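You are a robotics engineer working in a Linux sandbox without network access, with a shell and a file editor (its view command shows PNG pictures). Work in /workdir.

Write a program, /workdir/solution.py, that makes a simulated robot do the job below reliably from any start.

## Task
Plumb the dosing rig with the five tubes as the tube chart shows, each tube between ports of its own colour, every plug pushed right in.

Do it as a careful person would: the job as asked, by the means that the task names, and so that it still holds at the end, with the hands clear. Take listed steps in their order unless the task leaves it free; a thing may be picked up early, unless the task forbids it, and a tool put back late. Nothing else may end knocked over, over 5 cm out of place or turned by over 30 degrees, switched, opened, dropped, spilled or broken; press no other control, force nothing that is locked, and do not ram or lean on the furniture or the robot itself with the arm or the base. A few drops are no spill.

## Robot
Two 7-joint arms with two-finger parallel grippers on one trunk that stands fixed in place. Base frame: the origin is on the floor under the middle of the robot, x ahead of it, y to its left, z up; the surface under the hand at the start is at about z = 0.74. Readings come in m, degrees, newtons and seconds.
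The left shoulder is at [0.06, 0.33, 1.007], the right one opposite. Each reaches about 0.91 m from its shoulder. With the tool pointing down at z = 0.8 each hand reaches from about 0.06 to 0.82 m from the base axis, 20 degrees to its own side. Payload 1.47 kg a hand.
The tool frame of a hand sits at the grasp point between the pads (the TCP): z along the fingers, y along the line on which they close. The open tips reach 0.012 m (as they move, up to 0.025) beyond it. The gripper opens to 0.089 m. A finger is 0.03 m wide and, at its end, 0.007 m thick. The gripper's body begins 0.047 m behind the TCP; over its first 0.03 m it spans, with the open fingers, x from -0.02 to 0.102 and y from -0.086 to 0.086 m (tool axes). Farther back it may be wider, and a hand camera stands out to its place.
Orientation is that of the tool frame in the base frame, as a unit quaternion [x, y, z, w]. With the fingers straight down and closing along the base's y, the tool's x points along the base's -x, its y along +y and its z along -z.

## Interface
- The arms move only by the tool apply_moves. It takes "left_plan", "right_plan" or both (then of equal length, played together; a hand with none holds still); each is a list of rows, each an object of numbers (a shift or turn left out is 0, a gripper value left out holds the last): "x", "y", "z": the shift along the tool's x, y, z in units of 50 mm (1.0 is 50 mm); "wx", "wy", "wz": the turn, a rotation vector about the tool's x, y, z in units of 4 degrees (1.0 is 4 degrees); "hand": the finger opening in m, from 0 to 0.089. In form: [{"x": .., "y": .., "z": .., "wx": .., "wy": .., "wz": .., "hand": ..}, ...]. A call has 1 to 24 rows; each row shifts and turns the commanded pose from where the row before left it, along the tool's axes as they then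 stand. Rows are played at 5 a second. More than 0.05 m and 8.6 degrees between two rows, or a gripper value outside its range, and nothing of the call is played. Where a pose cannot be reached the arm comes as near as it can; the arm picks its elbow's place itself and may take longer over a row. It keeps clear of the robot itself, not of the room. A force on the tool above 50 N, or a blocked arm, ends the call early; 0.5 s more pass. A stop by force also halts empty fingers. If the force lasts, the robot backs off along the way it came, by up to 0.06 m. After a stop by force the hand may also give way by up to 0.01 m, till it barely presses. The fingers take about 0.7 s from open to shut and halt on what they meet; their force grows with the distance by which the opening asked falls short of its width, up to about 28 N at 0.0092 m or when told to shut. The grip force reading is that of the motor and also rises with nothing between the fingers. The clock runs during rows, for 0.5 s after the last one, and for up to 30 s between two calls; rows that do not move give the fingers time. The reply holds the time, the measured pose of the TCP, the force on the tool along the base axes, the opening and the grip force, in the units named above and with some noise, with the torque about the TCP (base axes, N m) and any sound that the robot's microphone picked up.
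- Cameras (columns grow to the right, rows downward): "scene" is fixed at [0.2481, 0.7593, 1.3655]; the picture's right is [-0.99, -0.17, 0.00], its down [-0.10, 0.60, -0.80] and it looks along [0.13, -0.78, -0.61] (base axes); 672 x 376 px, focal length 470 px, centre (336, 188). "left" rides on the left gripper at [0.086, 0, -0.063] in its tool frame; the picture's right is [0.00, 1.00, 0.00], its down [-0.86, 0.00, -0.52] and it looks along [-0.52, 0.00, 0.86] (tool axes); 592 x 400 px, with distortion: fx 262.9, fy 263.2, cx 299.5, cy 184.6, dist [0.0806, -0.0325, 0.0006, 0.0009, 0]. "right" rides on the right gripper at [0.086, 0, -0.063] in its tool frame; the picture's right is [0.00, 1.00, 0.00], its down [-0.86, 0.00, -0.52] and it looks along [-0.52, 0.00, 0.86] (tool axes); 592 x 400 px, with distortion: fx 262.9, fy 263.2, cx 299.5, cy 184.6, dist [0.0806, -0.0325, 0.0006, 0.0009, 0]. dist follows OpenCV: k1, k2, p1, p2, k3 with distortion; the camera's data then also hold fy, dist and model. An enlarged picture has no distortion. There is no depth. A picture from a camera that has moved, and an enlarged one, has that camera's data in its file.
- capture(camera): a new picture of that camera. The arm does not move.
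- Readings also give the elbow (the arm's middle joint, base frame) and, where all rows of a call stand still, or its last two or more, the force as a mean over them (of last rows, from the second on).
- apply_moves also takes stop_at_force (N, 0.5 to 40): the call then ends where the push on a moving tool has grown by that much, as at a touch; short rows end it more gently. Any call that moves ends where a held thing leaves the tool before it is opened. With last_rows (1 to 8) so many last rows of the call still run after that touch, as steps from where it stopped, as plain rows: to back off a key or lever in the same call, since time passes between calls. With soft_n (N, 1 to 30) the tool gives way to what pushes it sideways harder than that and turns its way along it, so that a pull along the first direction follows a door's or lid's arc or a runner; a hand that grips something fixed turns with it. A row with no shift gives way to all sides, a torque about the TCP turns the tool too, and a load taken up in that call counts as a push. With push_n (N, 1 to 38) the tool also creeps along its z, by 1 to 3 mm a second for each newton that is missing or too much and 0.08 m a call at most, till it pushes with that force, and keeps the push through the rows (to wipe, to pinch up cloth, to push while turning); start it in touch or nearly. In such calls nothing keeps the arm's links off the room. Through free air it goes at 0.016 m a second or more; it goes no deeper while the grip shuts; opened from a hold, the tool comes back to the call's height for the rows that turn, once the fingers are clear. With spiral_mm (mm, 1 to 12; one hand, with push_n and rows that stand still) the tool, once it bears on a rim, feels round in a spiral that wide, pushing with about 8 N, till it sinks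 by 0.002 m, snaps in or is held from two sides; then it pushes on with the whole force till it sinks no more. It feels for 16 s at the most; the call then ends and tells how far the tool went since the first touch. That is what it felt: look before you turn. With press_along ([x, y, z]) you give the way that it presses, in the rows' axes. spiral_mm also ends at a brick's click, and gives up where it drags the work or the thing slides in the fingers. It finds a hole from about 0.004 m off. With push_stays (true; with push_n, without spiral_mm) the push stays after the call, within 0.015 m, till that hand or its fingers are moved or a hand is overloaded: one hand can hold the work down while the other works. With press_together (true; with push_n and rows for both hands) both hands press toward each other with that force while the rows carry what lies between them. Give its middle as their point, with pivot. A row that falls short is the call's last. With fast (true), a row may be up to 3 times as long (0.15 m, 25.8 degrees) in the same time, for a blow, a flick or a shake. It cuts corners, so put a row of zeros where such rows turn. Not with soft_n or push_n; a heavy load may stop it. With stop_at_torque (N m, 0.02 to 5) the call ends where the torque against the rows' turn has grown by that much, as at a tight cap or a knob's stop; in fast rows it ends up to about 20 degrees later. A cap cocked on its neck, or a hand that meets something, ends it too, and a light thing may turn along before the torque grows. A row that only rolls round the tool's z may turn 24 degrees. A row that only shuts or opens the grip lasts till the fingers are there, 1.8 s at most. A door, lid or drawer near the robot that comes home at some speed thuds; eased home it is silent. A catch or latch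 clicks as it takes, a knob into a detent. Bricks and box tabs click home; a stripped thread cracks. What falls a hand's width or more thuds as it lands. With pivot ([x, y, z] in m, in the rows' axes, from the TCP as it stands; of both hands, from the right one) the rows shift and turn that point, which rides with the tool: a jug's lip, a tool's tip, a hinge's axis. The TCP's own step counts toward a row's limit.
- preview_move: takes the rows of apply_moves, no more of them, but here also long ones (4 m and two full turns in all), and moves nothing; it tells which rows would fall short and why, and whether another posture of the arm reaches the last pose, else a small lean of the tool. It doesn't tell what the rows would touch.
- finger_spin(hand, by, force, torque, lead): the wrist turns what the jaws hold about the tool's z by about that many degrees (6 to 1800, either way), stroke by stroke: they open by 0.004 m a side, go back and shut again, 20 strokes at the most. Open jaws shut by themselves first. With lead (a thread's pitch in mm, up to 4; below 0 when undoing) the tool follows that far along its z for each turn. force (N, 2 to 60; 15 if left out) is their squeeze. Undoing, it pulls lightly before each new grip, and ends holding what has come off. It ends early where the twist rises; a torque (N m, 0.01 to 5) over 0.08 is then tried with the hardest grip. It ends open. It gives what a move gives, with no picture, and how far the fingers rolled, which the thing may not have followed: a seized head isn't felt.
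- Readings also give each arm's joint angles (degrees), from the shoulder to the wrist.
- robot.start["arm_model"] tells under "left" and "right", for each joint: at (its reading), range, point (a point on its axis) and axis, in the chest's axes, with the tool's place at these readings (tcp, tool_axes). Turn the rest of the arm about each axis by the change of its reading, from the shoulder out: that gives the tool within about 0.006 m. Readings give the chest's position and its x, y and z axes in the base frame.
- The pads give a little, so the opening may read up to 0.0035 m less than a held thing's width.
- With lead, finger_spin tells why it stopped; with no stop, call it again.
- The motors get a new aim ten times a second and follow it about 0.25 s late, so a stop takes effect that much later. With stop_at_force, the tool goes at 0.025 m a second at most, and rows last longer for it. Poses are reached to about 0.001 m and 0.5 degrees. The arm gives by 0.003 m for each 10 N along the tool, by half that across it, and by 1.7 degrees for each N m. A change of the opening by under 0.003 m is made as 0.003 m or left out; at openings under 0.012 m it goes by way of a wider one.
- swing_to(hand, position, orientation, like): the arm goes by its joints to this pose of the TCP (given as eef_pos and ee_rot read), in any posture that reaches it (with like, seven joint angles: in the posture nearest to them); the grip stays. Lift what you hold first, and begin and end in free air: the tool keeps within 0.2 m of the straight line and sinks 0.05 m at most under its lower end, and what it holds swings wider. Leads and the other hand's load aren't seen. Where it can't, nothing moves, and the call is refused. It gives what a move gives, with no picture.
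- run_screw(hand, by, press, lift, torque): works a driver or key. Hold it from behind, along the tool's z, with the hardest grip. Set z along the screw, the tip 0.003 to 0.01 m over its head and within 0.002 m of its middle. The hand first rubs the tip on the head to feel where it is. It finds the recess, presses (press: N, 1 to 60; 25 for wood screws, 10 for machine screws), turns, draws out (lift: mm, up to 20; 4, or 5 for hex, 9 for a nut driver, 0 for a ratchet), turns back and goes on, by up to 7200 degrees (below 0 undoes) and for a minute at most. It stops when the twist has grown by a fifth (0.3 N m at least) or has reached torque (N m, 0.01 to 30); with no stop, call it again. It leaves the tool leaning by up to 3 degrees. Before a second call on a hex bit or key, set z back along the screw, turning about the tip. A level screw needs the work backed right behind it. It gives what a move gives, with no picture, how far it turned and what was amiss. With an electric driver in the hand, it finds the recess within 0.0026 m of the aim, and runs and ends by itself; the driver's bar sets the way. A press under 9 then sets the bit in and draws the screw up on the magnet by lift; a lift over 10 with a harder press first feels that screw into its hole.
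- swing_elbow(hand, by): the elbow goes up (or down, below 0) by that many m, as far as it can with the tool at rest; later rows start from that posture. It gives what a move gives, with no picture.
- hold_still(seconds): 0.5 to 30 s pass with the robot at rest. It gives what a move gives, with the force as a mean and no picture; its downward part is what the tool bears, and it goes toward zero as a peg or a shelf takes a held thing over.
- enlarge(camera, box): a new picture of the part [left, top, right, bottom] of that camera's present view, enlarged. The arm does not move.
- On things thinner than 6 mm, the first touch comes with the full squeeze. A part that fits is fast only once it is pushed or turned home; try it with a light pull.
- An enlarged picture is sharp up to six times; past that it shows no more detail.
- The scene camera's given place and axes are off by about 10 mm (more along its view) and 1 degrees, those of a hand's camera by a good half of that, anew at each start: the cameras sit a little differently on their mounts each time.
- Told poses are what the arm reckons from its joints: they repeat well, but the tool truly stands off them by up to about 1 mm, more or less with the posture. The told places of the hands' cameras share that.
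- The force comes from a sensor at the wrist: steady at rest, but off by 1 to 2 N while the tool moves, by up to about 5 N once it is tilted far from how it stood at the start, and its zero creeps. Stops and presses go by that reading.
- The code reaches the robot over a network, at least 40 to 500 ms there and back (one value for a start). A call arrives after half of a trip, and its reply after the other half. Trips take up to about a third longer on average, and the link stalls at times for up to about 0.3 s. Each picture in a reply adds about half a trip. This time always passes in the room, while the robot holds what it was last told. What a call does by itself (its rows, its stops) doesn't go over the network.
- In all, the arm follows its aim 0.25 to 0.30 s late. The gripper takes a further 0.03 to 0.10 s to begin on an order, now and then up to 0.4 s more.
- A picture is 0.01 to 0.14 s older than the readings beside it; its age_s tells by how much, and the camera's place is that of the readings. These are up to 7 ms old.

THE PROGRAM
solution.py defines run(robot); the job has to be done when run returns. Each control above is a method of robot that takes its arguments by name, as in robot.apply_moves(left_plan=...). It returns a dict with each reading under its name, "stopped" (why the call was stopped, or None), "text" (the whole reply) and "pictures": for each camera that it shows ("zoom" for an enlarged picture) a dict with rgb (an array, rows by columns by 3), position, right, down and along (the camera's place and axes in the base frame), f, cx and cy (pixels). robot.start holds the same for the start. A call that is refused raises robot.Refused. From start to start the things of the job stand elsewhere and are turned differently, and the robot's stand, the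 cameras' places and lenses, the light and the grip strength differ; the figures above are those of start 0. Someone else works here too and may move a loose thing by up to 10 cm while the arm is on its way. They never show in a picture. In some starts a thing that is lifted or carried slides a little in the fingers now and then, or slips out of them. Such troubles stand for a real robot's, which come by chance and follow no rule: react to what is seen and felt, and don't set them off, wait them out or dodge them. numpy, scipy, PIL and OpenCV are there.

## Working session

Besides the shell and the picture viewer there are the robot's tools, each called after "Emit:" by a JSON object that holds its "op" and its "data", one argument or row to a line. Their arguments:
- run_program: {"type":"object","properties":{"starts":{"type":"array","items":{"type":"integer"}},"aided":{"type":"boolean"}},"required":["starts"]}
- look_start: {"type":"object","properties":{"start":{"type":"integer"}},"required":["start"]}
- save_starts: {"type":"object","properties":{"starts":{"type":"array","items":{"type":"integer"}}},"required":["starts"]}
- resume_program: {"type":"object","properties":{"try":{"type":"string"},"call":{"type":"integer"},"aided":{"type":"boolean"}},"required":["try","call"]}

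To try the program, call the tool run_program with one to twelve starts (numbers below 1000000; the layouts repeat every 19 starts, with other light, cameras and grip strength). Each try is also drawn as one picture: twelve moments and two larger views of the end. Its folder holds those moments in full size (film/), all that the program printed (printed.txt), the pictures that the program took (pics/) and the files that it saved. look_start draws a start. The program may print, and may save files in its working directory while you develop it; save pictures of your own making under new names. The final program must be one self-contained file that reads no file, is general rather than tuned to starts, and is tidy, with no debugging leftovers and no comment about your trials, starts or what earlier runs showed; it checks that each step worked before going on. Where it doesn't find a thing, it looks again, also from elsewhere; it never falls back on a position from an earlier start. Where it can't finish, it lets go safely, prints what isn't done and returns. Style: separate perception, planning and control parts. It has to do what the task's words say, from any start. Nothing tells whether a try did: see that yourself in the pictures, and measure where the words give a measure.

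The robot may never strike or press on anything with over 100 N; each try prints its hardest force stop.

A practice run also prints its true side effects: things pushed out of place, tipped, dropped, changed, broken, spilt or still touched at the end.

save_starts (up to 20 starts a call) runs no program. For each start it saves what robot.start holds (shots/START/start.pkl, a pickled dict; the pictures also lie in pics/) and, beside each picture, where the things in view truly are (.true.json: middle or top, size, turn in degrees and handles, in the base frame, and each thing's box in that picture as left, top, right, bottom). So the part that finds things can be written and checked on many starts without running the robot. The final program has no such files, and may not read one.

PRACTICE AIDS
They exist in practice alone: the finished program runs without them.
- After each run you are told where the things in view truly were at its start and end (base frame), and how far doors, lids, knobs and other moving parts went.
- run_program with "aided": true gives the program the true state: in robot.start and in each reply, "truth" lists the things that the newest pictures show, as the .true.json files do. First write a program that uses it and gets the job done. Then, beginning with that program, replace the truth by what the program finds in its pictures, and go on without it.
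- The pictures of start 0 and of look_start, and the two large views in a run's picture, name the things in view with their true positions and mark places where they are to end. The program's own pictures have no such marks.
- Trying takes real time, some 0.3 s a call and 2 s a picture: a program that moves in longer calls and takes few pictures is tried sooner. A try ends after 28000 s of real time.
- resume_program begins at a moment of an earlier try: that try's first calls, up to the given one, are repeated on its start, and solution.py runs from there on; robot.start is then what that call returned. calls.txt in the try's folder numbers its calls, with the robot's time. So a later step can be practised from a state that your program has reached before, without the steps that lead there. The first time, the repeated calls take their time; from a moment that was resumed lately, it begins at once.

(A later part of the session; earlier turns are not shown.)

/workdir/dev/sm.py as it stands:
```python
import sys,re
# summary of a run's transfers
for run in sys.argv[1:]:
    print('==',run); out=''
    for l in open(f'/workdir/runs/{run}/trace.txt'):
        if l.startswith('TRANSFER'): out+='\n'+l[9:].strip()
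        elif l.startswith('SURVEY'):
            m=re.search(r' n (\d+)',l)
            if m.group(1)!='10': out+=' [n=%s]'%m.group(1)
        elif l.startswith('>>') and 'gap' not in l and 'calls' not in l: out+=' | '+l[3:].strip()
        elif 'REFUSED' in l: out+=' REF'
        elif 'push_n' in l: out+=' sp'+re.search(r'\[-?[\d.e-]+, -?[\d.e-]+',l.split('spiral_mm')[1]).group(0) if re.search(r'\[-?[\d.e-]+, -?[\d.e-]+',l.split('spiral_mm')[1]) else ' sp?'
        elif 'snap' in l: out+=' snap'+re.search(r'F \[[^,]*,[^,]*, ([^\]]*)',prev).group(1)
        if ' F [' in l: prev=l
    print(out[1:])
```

Emit:
{"op": "run_program", "data": {
  "starts": [192,211,230,249,195,196,197,198,199,200,201,202],
  "aided": true
}}

```text
start 192: the program ran to its end; ended at 1240 s after 610 calls; force stops 0; side effects: none; picture: runs/034_start192/film.png
truly, at the start (base frame, m): green tube middle [0.281, 0.056, 0.743]; green tube plug middle [0.218, 0.199, 0.747], turned -151.0 degrees; green tube plug middle [0.326, -0.094, 0.747], turned 13.0 degrees; blue tube middle [0.275, -0.098, 0.743]; blue tube plug middle [0.265, 0.059, 0.747], turned 178.0 degrees; blue tube plug middle [0.285, -0.255, 0.747], turned 11.0 degrees; green tube middle [0.256, 0.106, 0.745]; green tube plug middle [0.339, 0.238, 0.747], turned -38.0 degrees; green tube plug middle [0.196, -0.038, 0.747], turned 164.0 degrees; blue tube middle [0.363, 0.034, 0.743]; blue tube plug middle [0.344, 0.19, 0.747], turned -178.0 degrees; blue tube plug middle [0.382, -0.122, 0.747], turned 17.0 degrees; yellow tube middle [0.402, 0.139, 0.743]; yellow tube plug middle [0.421, 0.295, 0.747], turned 153.0 degrees; yellow tube plug middle [0.389, -0.017, 0.747], turned 5.0 degrees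; purple carpet specimen middle [0.36, 0.525, 0.745], turned -92.0 degrees
truly, at the end (base frame, m): green tube middle [0.486, 0.029, 0.882]; green tube plug middle [0.478, 0.074, 0.806], turned 64.0 degrees; green tube plug middle [0.492, -0.025, 0.79], turned -149.0 degrees; blue tube middle [0.496, -0.013, 0.882]; blue tube plug middle [0.478, 0.032, 0.806], turned 17.0 degrees; blue tube plug middle [0.492, -0.065, 0.79], turned -134.0 degrees; green tube middle [0.483, 0.227, 0.89]; green tube plug middle [0.48, 0.305, 0.816], turned -25.0 degrees; green tube plug middle [0.477, 0.158, 0.806], turned 146.0 degrees; blue tube middle [0.486, 0.177, 0.894]; blue tube plug middle [0.479, 0.23, 0.816], turned 77.0 degrees; blue tube plug middle [0.478, 0.116, 0.806], turned -126.0 degrees; yellow tube middle [0.487, -0.13, 0.891]; yellow tube plug middle [0.492, -0.105, 0.79], turned -1.0 degrees; yellow tube plug middle [0.484, -0.195, 0.83], turned -121.0 degrees; pressure bar middle [0.28, -0.595, 0.754], turned -88.0 degrees
setback: the plug slipped out of the fingers
all ten plugs are home
calls 610 wall 1864 cpu 181

start 211: the program ran to its end; ended at 1025 s after 551 calls; force stops 0; side effects: none; picture: runs/034_start211/film.png
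truly, at the start (base frame, m): green tube middle [0.281, 0.056, 0.743]; green tube plug middle [0.218, 0.199, 0.747], turned -151.0 degrees; green tube plug middle [0.326, -0.094, 0.747], turned 13.0 degrees; blue tube middle [0.275, -0.098, 0.743]; blue tube plug middle [0.265, 0.059, 0.747], turned 178.0 degrees; blue tube plug middle [0.285, -0.255, 0.747], turned 11.0 degrees; green tube middle [0.256, 0.106, 0.745]; green tube plug middle [0.339, 0.238, 0.747], turned -38.0 degrees; green tube plug middle [0.196, -0.038, 0.747], turned 164.0 degrees; blue tube middle [0.363, 0.034, 0.743]; blue tube plug middle [0.344, 0.19, 0.747], turned -178.0 degrees; blue tube plug middle [0.382, -0.122, 0.747], turned 17.0 degrees; yellow tube middle [0.402, 0.139, 0.743]; yellow tube plug middle [0.421, 0.295, 0.747], turned 153.0 degrees; yellow tube plug middle [0.389, -0.017, 0.747], turned 5.0 degrees; tube chart middle [0.69, 0.149, 0.873], turned -79.0 degrees
truly, at the end (base frame, m): green tube middle [0.483, 0.227, 0.891]; green tube plug middle [0.48, 0.305, 0.816], turned -53.0 degrees; green tube plug middle [0.478, 0.158, 0.806], turned -176.0 degrees; blue tube middle [0.487, 0.174, 0.894]; blue tube plug middle [0.48, 0.23, 0.816], turned -3.0 degrees; blue tube plug middle [0.478, 0.116, 0.806], turned -141.0 degrees; green tube middle [0.483, 0.026, 0.882]; green tube plug middle [0.478, 0.074, 0.806], turned 100.0 degrees; green tube plug middle [0.492, -0.025, 0.79], turned -178.0 degrees; blue tube middle [0.495, -0.028, 0.881]; blue tube plug middle [0.478, 0.032, 0.806], turned -39.0 degrees; blue tube plug middle [0.492, -0.065, 0.79], turned 157.0 degrees; yellow tube middle [0.489, -0.129, 0.89]; yellow tube plug middle [0.492, -0.105,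 0.79], turned 1.0 degrees; yellow tube plug middle [0.484, -0.195, 0.83], turned -123.0 degrees; pressure bar middle [0.28, -0.595, 0.754], turned -88.0 degrees
all ten plugs are home
calls 550 wall 1606 cpu 132

start 230: the program ran to its end; ended at 1231 s after 568 calls; force stops 0; side effects: none; picture: runs/034_start230/film.png
truly, at the start (base frame, m): green tube middle [0.281, 0.056, 0.743]; green tube plug middle [0.218, 0.199, 0.747], turned -151.0 degrees; green tube plug middle [0.326, -0.094, 0.747], turned 13.0 degrees; blue tube middle [0.275, -0.098, 0.743]; blue tube plug middle [0.265, 0.059, 0.747], turned 178.0 degrees; blue tube plug middle [0.285, -0.255, 0.747], turned 11.0 degrees; green tube middle [0.257, 0.105, 0.745]; green tube plug middle [0.339, 0.238, 0.747], turned -38.0 degrees; green tube plug middle [0.196, -0.039, 0.747], turned 164.0 degrees; blue tube middle [0.363, 0.034, 0.743]; blue tube plug middle [0.345, 0.19, 0.747], turned -179.0 degrees; blue tube plug middle [0.382, -0.122, 0.747], turned 17.0 degrees; yellow tube middle [0.402, 0.139, 0.743]; yellow tube plug middle [0.421, 0.295, 0.747], turned 153.0 degrees; yellow tube plug middle [0.389, -0.017, 0.747], turned 5.0 degrees; tube chart middle [0.69, 0.148, 0.873], turned -80.0 degrees
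truly, at the end (base frame, m): green tube middle [0.481, 0.227, 0.891]; green tube plug middle [0.48, 0.305, 0.816], turned -48.0 degrees; green tube plug middle [0.477, 0.158, 0.806], turned -173.0 degrees; blue tube middle [0.495, -0.013, 0.882]; blue tube plug middle [0.478, 0.032, 0.806], turned 67.0 degrees; blue tube plug middle [0.492, -0.065, 0.79], turned -143.0 degrees; green tube middle [0.486, 0.027, 0.882]; green tube plug middle [0.477, 0.074, 0.806], turned 110.0 degrees; green tube plug middle [0.492, -0.025, 0.79], turned 172.0 degrees; blue tube middle [0.485, 0.173, 0.895]; blue tube plug middle [0.48, 0.23, 0.816], turned -10.0 degrees; blue tube plug middle [0.478, 0.116, 0.806], turned -126.0 degrees; yellow tube middle [0.48, -0.132, 0.89]; yellow tube plug middle [0.491, -0.105, 0.79], turned 106.0 degrees; yellow tube plug middle [0.484, -0.195, 0.83], turned 179.0 degrees; pressure bar middle [0.28, -0.595, 0.754], turned -88.0 degrees
all ten plugs are home
calls 556 wall 1781 cpu 144

start 249: the program ran to its end; ended at 1058 s after 569 calls; force stops 0; side effects: none; picture: runs/034_start249/film.png
truly, at the start (base frame, m): green tube middle [0.281, 0.056, 0.743]; green tube plug middle [0.218, 0.199, 0.747], turned -151.0 degrees; green tube plug middle [0.326, -0.094, 0.747], turned 13.0 degrees; blue tube middle [0.275, -0.098, 0.743]; blue tube plug middle [0.265, 0.059, 0.747], turned 178.0 degrees; blue tube plug middle [0.285, -0.255, 0.747], turned 11.0 degrees; green tube middle [0.256, 0.106, 0.745]; green tube plug middle [0.339, 0.238, 0.747], turned -38.0 degrees; green tube plug middle [0.196, -0.038, 0.747], turned 164.0 degrees; blue tube middle [0.363, 0.034, 0.743]; blue tube plug middle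 [0.344, 0.19, 0.747], turned -178.0 degrees; blue tube plug middle [0.382, -0.122, 0.747], turned 17.0 degrees; yellow tube middle [0.402, 0.139, 0.743]; yellow tube plug middle [0.421, 0.295, 0.747], turned 153.0 degrees; yellow tube plug middle [0.389, -0.017, 0.747], turned 5.0 degrees; tube chart middle [0.69, 0.149, 0.873], turned -79.0 degrees
truly, at the end (base frame, m): green tube middle [0.482, 0.228, 0.891]; green tube plug middle [0.48, 0.305, 0.816], turned -52.0 degrees; green tube plug middle [0.478, 0.158, 0.806], turned -171.0 degrees; blue tube middle [0.485, 0.173, 0.895]; blue tube plug middle [0.48, 0.23, 0.816], turned 20.0 degrees; blue tube plug middle [0.478, 0.116, 0.806], turned -144.0 degrees; green tube middle [0.484, 0.025, 0.882]; green tube plug middle [0.478, 0.074, 0.806], turned 108.0 degrees; green tube plug middle [0.492, -0.025, 0.79], turned 167.0 degrees; blue tube middle [0.494, -0.028, 0.881]; blue tube plug middle [0.478, 0.032, 0.806], turned -23.0 degrees; blue tube plug middle [0.492, -0.065, 0.79], turned 126.0 degrees; yellow tube middle [0.482, -0.131, 0.89]; yellow tube plug middle [0.492, -0.105, 0.79], turned 99.0 degrees; yellow tube plug middle [0.484, -0.195, 0.83], turned -180.0 degrees; pressure bar middle [0.28, -0.595, 0.754], turned -88.0 degrees
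all ten plugs are home
calls 557 wall 1683 cpu 137

start 195: the program ran to its end; ended at 1034 s after 583 calls; force stops 0; side effects: none; picture: runs/034_start195/film.png
truly, at the start (base frame, m): green tube middle [0.381, 0.11, 0.743]; green tube plug middle [0.374, 0.267, 0.747], turned -178.0 degrees; green tube plug middle [0.389, -0.047, 0.747], turned 3.0 degrees; blue tube middle [0.438, 0.012, 0.743]; blue tube plug middle [0.443, 0.169, 0.747], turned 175.0 degrees; blue tube plug middle [0.434, -0.145, 0.747], turned 3.0 degrees; green tube middle [0.485, 0.149, 0.743]; green tube plug middle [0.498, 0.305, 0.747], turned 175.0 degrees; green tube plug middle [0.474, -0.008, 0.747], turned -4.0 degrees; blue tube middle [0.528, -0.02, 0.743]; blue tube plug middle [0.521, 0.137, 0.747], turned 179.0 degrees; blue tube plug middle [0.536, -0.177, 0.747], turned 7.0 degrees; yellow tube middle [0.549, 0.047, 0.743]; yellow tube plug middle [0.538, 0.204, 0.747], turned 177.0 degrees; yellow tube plug middle [0.56, -0.11, 0.747], turned 8.0 degrees; purple carpet specimen middle [0.51, 0.475, 0.745], turned -92.0 degrees
truly, at the end (base frame, m): green tube middle [0.635, -0.032, 0.883]; green tube plug middle [0.628, 0.024, 0.806], turned -36.0 degrees; green tube plug middle [0.642, -0.075, 0.79], turned 154.0 degrees; blue tube middle [0.638, -0.078, 0.882]; blue tube plug middle [0.628, -0.018, 0.806], turned -44.0 degrees; blue tube plug middle [0.642, -0.115, 0.79], turned 158.0 degrees; green tube middle [0.633, 0.186, 0.89]; green tube plug middle [0.63, 0.255, 0.816], turned 5.0 degrees; green tube plug middle [0.628, 0.108, 0.806], turned -137.0 degrees; blue tube middle [0.632, 0.123, 0.895]; blue tube plug middle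 [0.629, 0.18, 0.816], turned -1.0 degrees; blue tube plug middle [0.628, 0.066, 0.806], turned -139.0 degrees; yellow tube middle [0.636, -0.179, 0.89]; yellow tube plug middle [0.642, -0.155, 0.79], turned 27.0 degrees; yellow tube plug middle [0.634, -0.245, 0.83], turned -130.0 degrees
all ten plugs are home
calls 583 wall 1678 cpu 139

start 196: the program ran to its end; ended at 1571 s after 742 calls; force stops 0; side effects: none; picture: runs/034_start196/film.png
truly, at the start (base frame, m): green tube middle [0.243, 0.06, 0.743]; green tube plug middle [0.237, 0.217, 0.747], turned -178.0 degrees; green tube plug middle [0.251, -0.097, 0.747], turned 3.0 degrees; blue tube middle [0.276, -0.118, 0.743]; blue tube plug middle [0.278, 0.039, 0.747], turned 175.0 degrees; blue tube plug middle [0.275, -0.275, 0.747], turned 6.0 degrees; green tube middle [0.371, 0.091, 0.743]; green tube plug middle [0.333, 0.243, 0.748], turned -171.0 degrees; green tube plug middle [0.404, -0.063, 0.748], turned 14.0 degrees; blue tube middle [0.352, -0.112, 0.743]; blue tube plug middle [0.349, 0.045, 0.747], turned 177.0 degrees; blue tube plug middle [0.356, -0.269, 0.747], turned 6.0 degrees; yellow tube middle [0.418, -0.089, 0.743]; yellow tube plug middle [0.4, 0.067, 0.747], turned -177.0 degrees; yellow tube plug middle [0.433, -0.245, 0.747], turned 9.0 degrees; white felt pad middle [0.43, -0.58, 0.755], turned -87.0 degrees
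truly, at the end (base frame, m): green tube middle [0.482, 0.087, 0.89]; green tube plug middle [0.48, 0.155, 0.816], turned 42.0 degrees; green tube plug middle [0.478, 0.008, 0.806], turned -147.0 degrees; blue tube middle [0.495, -0.188, 0.871]; blue tube plug middle [0.478, -0.118, 0.806], turned -36.0 degrees; blue tube plug middle [0.492, -0.215, 0.79], turned 158.0 degrees; green tube middle [0.484, -0.133, 0.882]; green tube plug middle [0.478, -0.076, 0.806], turned -8.0 degrees; green tube plug middle [0.492, -0.175, 0.79], turned 149.0 degrees; blue tube middle [0.488, 0.023, 0.894]; blue tube plug middle [0.48, 0.08, 0.816], turned 9.0 degrees; blue tube plug middle [0.478, -0.034, 0.806], turned -156.0 degrees; yellow tube middle [0.483, -0.278, 0.89]; yellow tube plug middle [0.492, -0.255, 0.79], turned 35.0 degrees; yellow tube plug middle [0.484, -0.345, 0.83], turned -129.0 degrees; rubbing finger middle [0.35, 0.62, 0.778], turned -90.0 degrees
setback: the plug slipped out of the fingers
setback: the fingers did not get down beside the yellow plug
setback: the fingers did not get down beside the yellow plug
setback: the fingers did not get down beside the yellow plug
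the plug was not put back: the right arm fell short
setback: the right arm fell short
all ten plugs are home
calls 716 wall 2122 cpu 219

start 197: the program ran to its end; ended at 1109 s after 571 calls; force stops 0; side effects: none; picture: runs/034_start197/film.png
truly, at the start (base frame, m): green tube middle [0.347, 0.147, 0.743]; green tube plug middle [0.352, 0.304, 0.747], turned 178.0 degrees; green tube plug middle [0.344, -0.01, 0.747], turned -1.0 degrees; blue tube middle [0.318, -0.096, 0.743]; blue tube plug middle [0.315, 0.061, 0.747], turned 176.0 degrees; blue tube plug middle [0.322, -0.253, 0.747], turned 8.0 degrees; green tube middle [0.392, -0.045, 0.743]; green tube plug middle [0.371, 0.11, 0.747], turned -173.0 degrees; green tube plug middle [0.415, -0.201, 0.747], turned 9.0 degrees; blue tube middle [0.448, -0.116, 0.743]; blue tube plug middle [0.443, 0.041, 0.747], turned 178.0 degrees; blue tube plug middle [0.454, -0.273, 0.747], turned 7.0 degrees; yellow tube middle [0.512, 0.127, 0.743]; yellow tube plug middle [0.528, 0.283, 0.747], turned 168.0 degrees; yellow tube plug middle [0.497, -0.029, 0.747], turned -2.0 degrees
truly, at the end (base frame, m): green tube middle [0.585, 0.126, 0.89]; green tube plug middle [0.58, 0.205, 0.816], turned -23.0 degrees; green tube plug middle [0.578, 0.058, 0.806], turned 125.0 degrees; blue tube middle [0.588, -0.129, 0.881]; blue tube plug middle [0.578, -0.068, 0.806], turned -41.0 degrees; blue tube plug middle [0.592, -0.165, 0.79], turned 153.0 degrees; green tube middle [0.585, -0.083, 0.882]; green tube plug middle [0.578, -0.026, 0.806], turned -21.0 degrees; green tube plug middle [0.592, -0.125, 0.79], turned 127.0 degrees; blue tube middle [0.584, 0.074, 0.895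]; blue tube plug middle [0.58, 0.13, 0.816], turned 31.0 degrees; blue tube plug middle [0.578, 0.016, 0.806], turned -150.0 degrees; yellow tube middle [0.589, -0.23, 0.891]; yellow tube plug middle [0.592, -0.205, 0.79], turned -28.0 degrees; yellow tube plug middle [0.584, -0.295, 0.83], turned -124.0 degrees; pressure bar middle [0.38, -0.695, 0.754], turned -88.0 degrees
all ten plugs are home
calls 571 wall 1700 cpu 142

start 198: the program ran to its end; ended at 1490 s after 735 calls; force stops 0; side effects: none; picture: runs/034_start198/film.png
truly, at the start (base frame, m): green tube middle [0.279, 0.134, 0.743]; green tube plug middle [0.291, 0.29, 0.747], turned 174.0 degrees; green tube plug middle [0.267, -0.023, 0.747], turned -3.0 degrees; blue tube middle [0.372, -0.01, 0.743]; blue tube plug middle [0.296, 0.127, 0.747], turned 33.0 degrees; blue tube plug middle [0.436, -0.153, 0.747], turned -159.0 degrees; green tube middle [0.359, 0.036, 0.748]; green tube plug middle [0.409, 0.185, 0.748], turned -21.0 degrees; green tube plug middle [0.298, -0.108, 0.748], turned 159.0 degrees; blue tube middle [0.394, -0.113, 0.745]; blue tube plug middle [0.416, 0.042, 0.747], turned 169.0 degrees; blue tube plug middle [0.392, -0.27, 0.747], turned 1.0 degrees; yellow tube middle [0.453, 0.12, 0.743]; yellow tube plug middle [0.464, 0.276, 0.747], turned 168.0 degrees; yellow tube plug middle [0.442, -0.037, 0.747], turned 1.0 degrees; purple carpet specimen middle [0.41, 0.475, 0.745], turned -92.0 degrees
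truly, at the end (base frame, m): green tube middle [0.539, -0.033, 0.882]; green tube plug middle [0.528, 0.024, 0.806], turned -27.0 degrees; green tube plug middle [0.542, -0.075, 0.79], turned 144.0 degrees; blue tube middle [0.543, -0.064, 0.882]; blue tube plug middle [0.528, -0.018, 0.806], turned 65.0 degrees; blue tube plug middle [0.542, -0.115, 0.79], turned -146.0 degrees; green tube middle [0.53, 0.182, 0.89]; green tube plug middle [0.53, 0.255, 0.816], turned 153.0 degrees; green tube plug middle [0.528, 0.108, 0.806], turned 79.0 degrees; blue tube middle [0.533, 0.126, 0.894]; blue tube plug middle [0.529, 0.18, 0.816], turned -11.0 degrees; blue tube plug middle [0.528, 0.066, 0.806], turned -84.0 degrees; yellow tube middle [0.545, -0.182, 0.891]; yellow tube plug middle [0.542, -0.155, 0.79], turned 15.0 degrees; yellow tube plug middle [0.534, -0.245, 0.83], turned -174.0 degrees; pressure bar middle [0.33, -0.645, 0.754], turned -88.0 degrees
removal right 3 2.34943670356372
all ten plugs are home
calls 735 wall 2200 cpu 212

start 199: the program ran to its end; ended at 1429 s after 636 calls; force stops 0; side effects: none; picture: runs/034_start199/film.png
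truly, at the start (base frame, m): green tube middle [0.414, 0.028, 0.744]; green tube plug middle [0.39, 0.183, 0.747], turned -176.0 degrees; green tube plug middle [0.461, -0.121, 0.747], turned 20.0 degrees; blue tube middle [0.422, -0.078, 0.744]; blue tube plug middle [0.453, 0.071, 0.752], turned 66.0 degrees; blue tube plug middle [0.447, -0.23, 0.747], turned -162.0 degrees; green tube middle [0.452, 0.12, 0.743]; green tube plug middle [0.429, 0.275, 0.747], turned 179.0 degrees; green tube plug middle [0.476, -0.035, 0.747], turned 18.0 degrees; blue tube middle [0.497, -0.045, 0.743]; blue tube plug middle [0.501, 0.112, 0.747], turned 174.0 degrees; blue tube plug middle [0.495, -0.202, 0.747], turned 5.0 degrees; yellow tube middle [0.551, 0.143, 0.743]; yellow tube plug middle [0.56, 0.3, 0.747], turned 170.0 degrees; yellow tube plug middle [0.542, -0.014, 0.747], turned 1.0 degrees; hold-down frame middle [0.413, 0.54, 0.744], turned -89.0 degrees
truly, at the end (base frame, m): green tube middle [0.634, 0.236, 0.891]; green tube plug middle [0.63, 0.305, 0.816], turned -12.0 degrees; green tube plug middle [0.628, 0.158, 0.806], turned -102.0 degrees; blue tube middle [0.634, 0.177, 0.894]; blue tube plug middle [0.63, 0.23, 0.816], turned 70.0 degrees; blue tube plug middle [0.628, 0.116, 0.806], turned -142.0 degrees; green tube middle [0.637, 0.017, 0.882]; green tube plug middle [0.628, 0.074, 0.806], turned -16.0 degrees; green tube plug middle [0.642, -0.025, 0.79], turned 134.0 degrees; blue tube middle [0.641, -0.024, 0.882]; blue tube plug middle [0.628, 0.032, 0.806], turned 19.0 degrees; blue tube plug middle [0.642, -0.065, 0.79], turned 167.0 degrees; yellow tube middle [0.638, -0.128, 0.89]; yellow tube plug middle [0.642, -0.105, 0.79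], turned 32.0 degrees; yellow tube plug middle [0.634, -0.195, 0.83], turned -164.0 degrees
setback: the blue plug does not show between the fingers
all ten plugs are home
calls 636 wall 2055 cpu 158

start 200: the program ran to its end; ended at 1298 s after 672 calls; force stops 0; side effects: none; picture: runs/034_start200/film.png
truly, at the start (base frame, m): green tube middle [0.324, 0.116, 0.743]; green tube plug middle [0.314, 0.272, 0.747], turned -176.0 degrees; green tube plug middle [0.337, -0.041, 0.747], turned 5.0 degrees; blue tube middle [0.374, -0.032, 0.743]; blue tube plug middle [0.382, 0.124, 0.747], turned 172.0 degrees; blue tube plug middle [0.366, -0.189, 0.747], turned 3.0 degrees; green tube middle [0.403, 0.158, 0.743]; green tube plug middle [0.407, 0.315, 0.747], turned 178.0 degrees; green tube plug middle [0.402, 0.002, 0.747], turned 0.0 degrees; blue tube middle [0.452, 0.023, 0.743]; blue tube plug middle [0.435, 0.179, 0.747], turned -178.0 degrees; blue tube plug middle [0.47, -0.133, 0.747], turned 12.0 degrees; yellow tube middle [0.494, 0.186, 0.743]; yellow tube plug middle [0.517, 0.341, 0.747], turned 164.0 degrees; yellow tube plug middle [0.471, 0.031, 0.747], turned -4.0 degrees; purple carpet specimen middle [0.46, 0.525, 0.745], turned -92.0 degrees
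truly, at the end (base frame, m): green tube middle [0.591, 0.032, 0.882]; green tube plug middle [0.578, 0.074, 0.806], turned 63.0 degrees; green tube plug middle [0.592, -0.025, 0.79], turned -144.0 degrees; blue tube middle [0.592, -0.014, 0.882]; blue tube plug middle [0.578, 0.032, 0.806], turned 74.0 degrees; blue tube plug middle [0.592, -0.065, 0.79], turned -159.0 degrees; green tube middle [0.582, 0.228, 0.891]; green tube plug middle [0.58, 0.305, 0.816], turned -57.0 degrees; green tube plug middle [0.578, 0.158, 0.806], turned 170.0 degrees; blue tube middle [0.586, 0.174, 0.895]; blue tube plug middle [0.58, 0.23, 0.816], turned -4.0 degrees; blue tube plug middle [0.578, 0.116, 0.806], turned -124.0 degrees; yellow tube middle [0.592, -0.13, 0.89]; yellow tube plug middle [0.592, -0.105, 0.79], turned 11.0 degrees; yellow tube plug middle [0.584, -0.195, 0.83], turned -167.0 degrees; hold-down frame middle [0.363, 0.54, 0.744], turned -89.0 degrees
setback: the plug slipped out of the fingers
setback: the right arm fell short
all ten plugs are home
calls 668 wall 1925 cpu 186

start 201: the program ran to its end; ended at 1187 s after 597 calls; force stops 0; side effects: none; picture: runs/034_start201/film.png
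truly, at the start (base frame, m): green tube middle [0.395, 0.121, 0.743]; green tube plug middle [0.413, 0.277, 0.747], turned 173.0 degrees; green tube plug middle [0.379, -0.035, 0.747], turned -6.0 degrees; blue tube middle [0.401, 0.027, 0.743]; blue tube plug middle [0.414, 0.184, 0.747], turned 170.0 degrees; blue tube plug middle [0.388, -0.129, 0.747], turned 2.0 degrees; green tube middle [0.452, 0.112, 0.743]; green tube plug middle [0.45, 0.269, 0.747], turned -180.0 degrees; green tube plug middle [0.455, -0.045, 0.747], turned 2.0 degrees; blue tube middle [0.515, 0.007, 0.743]; blue tube plug middle [0.486, 0.161, 0.747], turned -173.0 degrees; blue tube plug middle [0.544, -0.147, 0.747], turned 15.0 degrees; yellow tube middle [0.536, 0.195, 0.743]; yellow tube plug middle [0.514, 0.35, 0.747], turned -179.0 degrees; yellow tube plug middle [0.558, 0.04, 0.747], turned 12.0 degrees; hold-down frame middle [0.413, 0.54, 0.744], turned -89.0 degrees
truly, at the end (base frame, m): green tube middle [0.63, 0.227, 0.89]; green tube plug middle [0.63, 0.305, 0.816], turned -20.0 degrees; green tube plug middle [0.628, 0.158, 0.806], turned 97.0 degrees; blue tube middle [0.633, 0.174, 0.894]; blue tube plug middle [0.63, 0.23, 0.816], turned 46.0 degrees; blue tube plug middle [0.628, 0.116, 0.806], turned -169.0 degrees; green tube middle [0.638, 0.017, 0.883]; green tube plug middle [0.628, 0.074, 0.806], turned -37.0 degrees; green tube plug middle [0.642, -0.025, 0.79], turned 171.0 degrees; blue tube middle [0.64, -0.029, 0.881]; blue tube plug middle [0.628, 0.032, 0.806], turned -29.0 degrees; blue tube plug middle [0.642, -0.065, 0.79], turned 140.0 degrees; yellow tube middle [0.639, -0.129, 0.89]; yellow tube plug middle [0.642, -0.105, 0.79],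 turned 37.0 degrees; yellow tube plug middle [0.634, -0.195, 0.83], turned -156.0 degrees
all ten plugs are home
calls 597 wall 1743 cpu 141

start 202: the program ran to its end; ended at 989 s after 546 calls; force stops 0; side effects: none; picture: runs/034_start202/film.png
truly, at the start (base frame, m): green tube middle [0.239, 0.269, 0.743]; green tube plug middle [0.251, 0.426, 0.747], turned 176.0 degrees; green tube plug middle [0.23, 0.112, 0.747], turned -3.0 degrees; blue tube middle [0.312, -0.059, 0.743]; blue tube plug middle [0.282, 0.094, 0.747], turned -163.0 degrees; blue tube plug middle [0.318, -0.215, 0.747], turned -2.0 degrees; green tube middle [0.343, 0.163, 0.743]; green tube plug middle [0.348, 0.32, 0.747], turned 177.0 degrees; green tube plug middle [0.335, 0.006, 0.747], turned -5.0 degrees; blue tube middle [0.357, 0.068, 0.743]; blue tube plug middle [0.36, 0.225, 0.747], turned 174.0 degrees; blue tube plug middle [0.354, -0.089, 0.747], turned 6.0 degrees; yellow tube middle [0.39, 0.205, 0.743]; yellow tube plug middle [0.383, 0.361, 0.747], turned 176.0 degrees; yellow tube plug middle [0.398, 0.048, 0.747], turned 7.0 degrees; purple carpet specimen middle [0.36, 0.575, 0.745], turned -92.0 degrees
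truly, at the end (base frame, m): green tube middle [0.489, 0.08, 0.882]; green tube plug middle [0.478, 0.124, 0.806], turned 56.0 degrees; green tube plug middle [0.492, 0.025, 0.79], turned -145.0 degrees; blue tube middle [0.482, 0.223, 0.895]; blue tube plug middle [0.48, 0.28, 0.816], turned 35.0 degrees; blue tube plug middle [0.478, 0.166, 0.806], turned -136.0 degrees; green tube middle [0.484, 0.286, 0.89]; green tube plug middle [0.48, 0.355, 0.816], turned -1.0 degrees; green tube plug middle [0.478, 0.208, 0.806], turned -131.0 degrees; blue tube middle [0.497, 0.04, 0.88]; blue tube plug middle [0.478, 0.082, 0.806], turned 94.0 degrees; blue tube plug middle [0.492, -0.015, 0.79], turned -146.0 degrees; yellow tube middle [0.497, -0.1, 0.892]; yellow tube plug middle [0.492, -0.055, 0.79], turned -10.0 degrees; yellow tube plug middle [0.484, -0.145, 0.83], turned 55.0 degrees; hold-down frame middle [0.263, 0.59, 0.744], turned -89.0 degrees
all ten plugs are home
calls 545 wall 1624 cpu 153
```

```bash
cd /workdir && python3 dev/sm.py 034_start196 034_start200 034_start198 | cut -c1-190 | grep -E "==|setback|None|removal|n=|REF"; for r in 196 200; do grep -B7 -m1 "fell short" runs/034_start$r/trace.txt | cut -c1-260; done
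```

```text
== 034_start196
l b [-0.12 -0.21  0.01] dip -4 -> 3 cost 1.7 grip 0.3 sl 84 d4.4 o34 az -24 | setback: the plug slipped out of the fingers
l g [-0.14  0.3   0.01] dip 0 -> 4 cost 4.8 grip 1.1 sl 89 d5.8 o34 az 0 REF sp[0.0, -0.0007 snap25.7
r y [-0.08  0.12  0.01] dip -2 -> 9 cost 6.1 grip 2.4 sl 84 d4.4 o25 az -50 | setback: the fingers did not get down beside the yellow plug
r y [-0.05 -0.19  0.01] dip -3 -> 9 cost 9.4 grip 7.0 sl 84 d4.3 o21 az -50 | setback: the fingers did not get down beside the yellow plug
r y [-0.08  0.12  0.01] dip -1 -> 9 cost 6.1 grip 2.5 sl 84 d4.4 o25 az -50 | setback: the fingers did not get down beside the yellow plug
r y [-0.05 -0.19  0.01] dip -4 -> 9 cost 9.3 grip 3.7 sl 89 d3.0 o21 az -24 REF REF REF REF REF REF REF REF REF REF REF REF REF REF REF REF REF REF REF REF REF REF REF REF REF | the plug was
== 034_start200
l b [-0.11 -0.23  0.01] dip -5 -> 3 cost 1.9 grip 0.3 sl 84 d4.3 o34 az -50 | setback: the plug slipped out of the fingers
r g [-0.18 -0.09  0.01] dip -8 -> 2 cost 3.1 grip 0.8 sl 84 d4.3 o25 az -12 REF REF REF REF | setback: the right arm fell short
r g [-0.05  0.01  0.02] dip 55 -> None cost 4.3 grip 4.1 sl 89 d0.3 o34 az 0
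== 034_start198
l y [-0.03 -0.1   0.02] dip 45 -> None cost 4.9 grip 4.8 sl 89 d0.3 o25 az 0
l y [-0.05 -0.1   0.02] dip 29 -> 8 cost 3.0 grip 2.7 sl 80 d4.6 o25 az 0 sp[-0.0005, 0.0019 snap20.1 | removal right 3 2.34943670356372
REFUSED swing_to it found no way there; nothing moved
577 apply r t 1286.1 w1807+1.7 [0.4564, -0.3436, 0.8566] q [-98, 25, 61, 163, 116, 65, 174] F [-0.1, 0.0, -0.5] o 0.0148  ["right hand out of reach, approached as far as the arm can: row 1 (row 1: the arm would meet the robot's body; "]
REFUSED swing_to it found no way there; nothing moved
REFUSED swing_to it found no way there; nothing moved
578 apply r t 1287.8 w1810+1.4 [0.457, -0.3446, 0.8575] q [-98, 25, 60, 163, 116, 65, 174] F [-0.4, 0.1, -0.5] o 0.0148  ["right hand out of reach, approached as far as the arm can: row 1 (row 1: the arm would meet the robot's body; "]
REFUSED swing_to it found no way there; nothing moved
579 apply r t 1289.4 w1812+1.3 [0.4569, -0.3445, 0.8574] q [-98, 25, 61, 163, 116, 65, 174] F [-0.2, 0.0, -0.5] o 0.0148  ["right hand out of reach, approached as far as the arm can: row 1 (row 1: the arm would meet the robot's body; "]
>> the plug was not put back: the right arm fell short
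392 apply r t 779.8 w1324+2.6 [0.4203, 0.2761, 1.068] q [66, 27, 10, 87, -83, 62, 11] F [0.3, -0.9, -0.9] o 0.0148  ['right hand out of reach, approached as far as the arm can: row 1 (row 1: the arm would meet the other arm; sho']
393 apply r t 781.3 w1326+4.3 [0.42, 0.2766, 1.0881] q [66, 26, 10, 86, -81, 63, 8] F [0.6, -1.0, -1.1] o 0.0148 {'stop_at_force': 5} 
394 swing r t 783.0 w1331+5.3 [0.3954, 0.2266, 1.0776] q [63, 32, 13, 62, -40, 86, -20] F [0.4, -0.5, -0.2] o 0.0148  
395 swing r t 784.5 w1336+4.6 [0.4032, 0.0755, 0.9824] q [44, 22, 12, 85, -12, 86, -30] F [0.3, -0.3, 0.0] o 0.0148  
396 swing r t 785.9 w1341+3.5 [0.4014, 0.0303, 0.8985] q [40, 18, 11, 105, -12, 70, -30] F [0.0, -0.1, -0.1] o 0.0148  
397 swing r t 787.1 w1344+3.5 [0.4008, 0.0133, 0.7945] q [40, 25, 10, 113, -16, 55, -28] F [-0.1, -0.4, 0.4] o 0.0148  
398 apply r t 789.2 w1348+5.7 [0.4012, 0.0136, 0.7691] q [40, 28, 9, 113, -17, 52, -27] F [-0.2, -0.3, 0.6] o 0.0148 {'stop_at_force': 3} 
>> setback: the right arm fell short
```

```bash
cd /workdir && ./build.sh final && wc -l solution.py && awk 'length>120' solution.py | head; python3 -m pyflakes solution.py 2>&1 | head; python3 -c "import ast;ast.parse(open('solution.py').read())"; grep -n "open(\|truth\|pickle\|imwrite\|np.save\|start [0-9]\|trial\|debug" solution.py | head -30; cat build.sh
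```

```text
2267 solution.py
2267 solution.py
python3.13: No module named pyflakes
#!/bin/bash
cd /workdir
python3 - <<'P'
parts=['p0','p1','p1b','p1c','p2','p2b','p3','p3b','p4']
open('dev/core.py','w').write('\n\n\n'.join(open(f'src/{p}.py').read().strip('\n') for p in parts)+'\n')
P
if [ "$1" = final ]; then cp dev/core.py solution.py; else cat dev/core.py $1 src/dbg.py > solution.py; fi
python3 -m py_compile solution.py && wc -l solution.py
```

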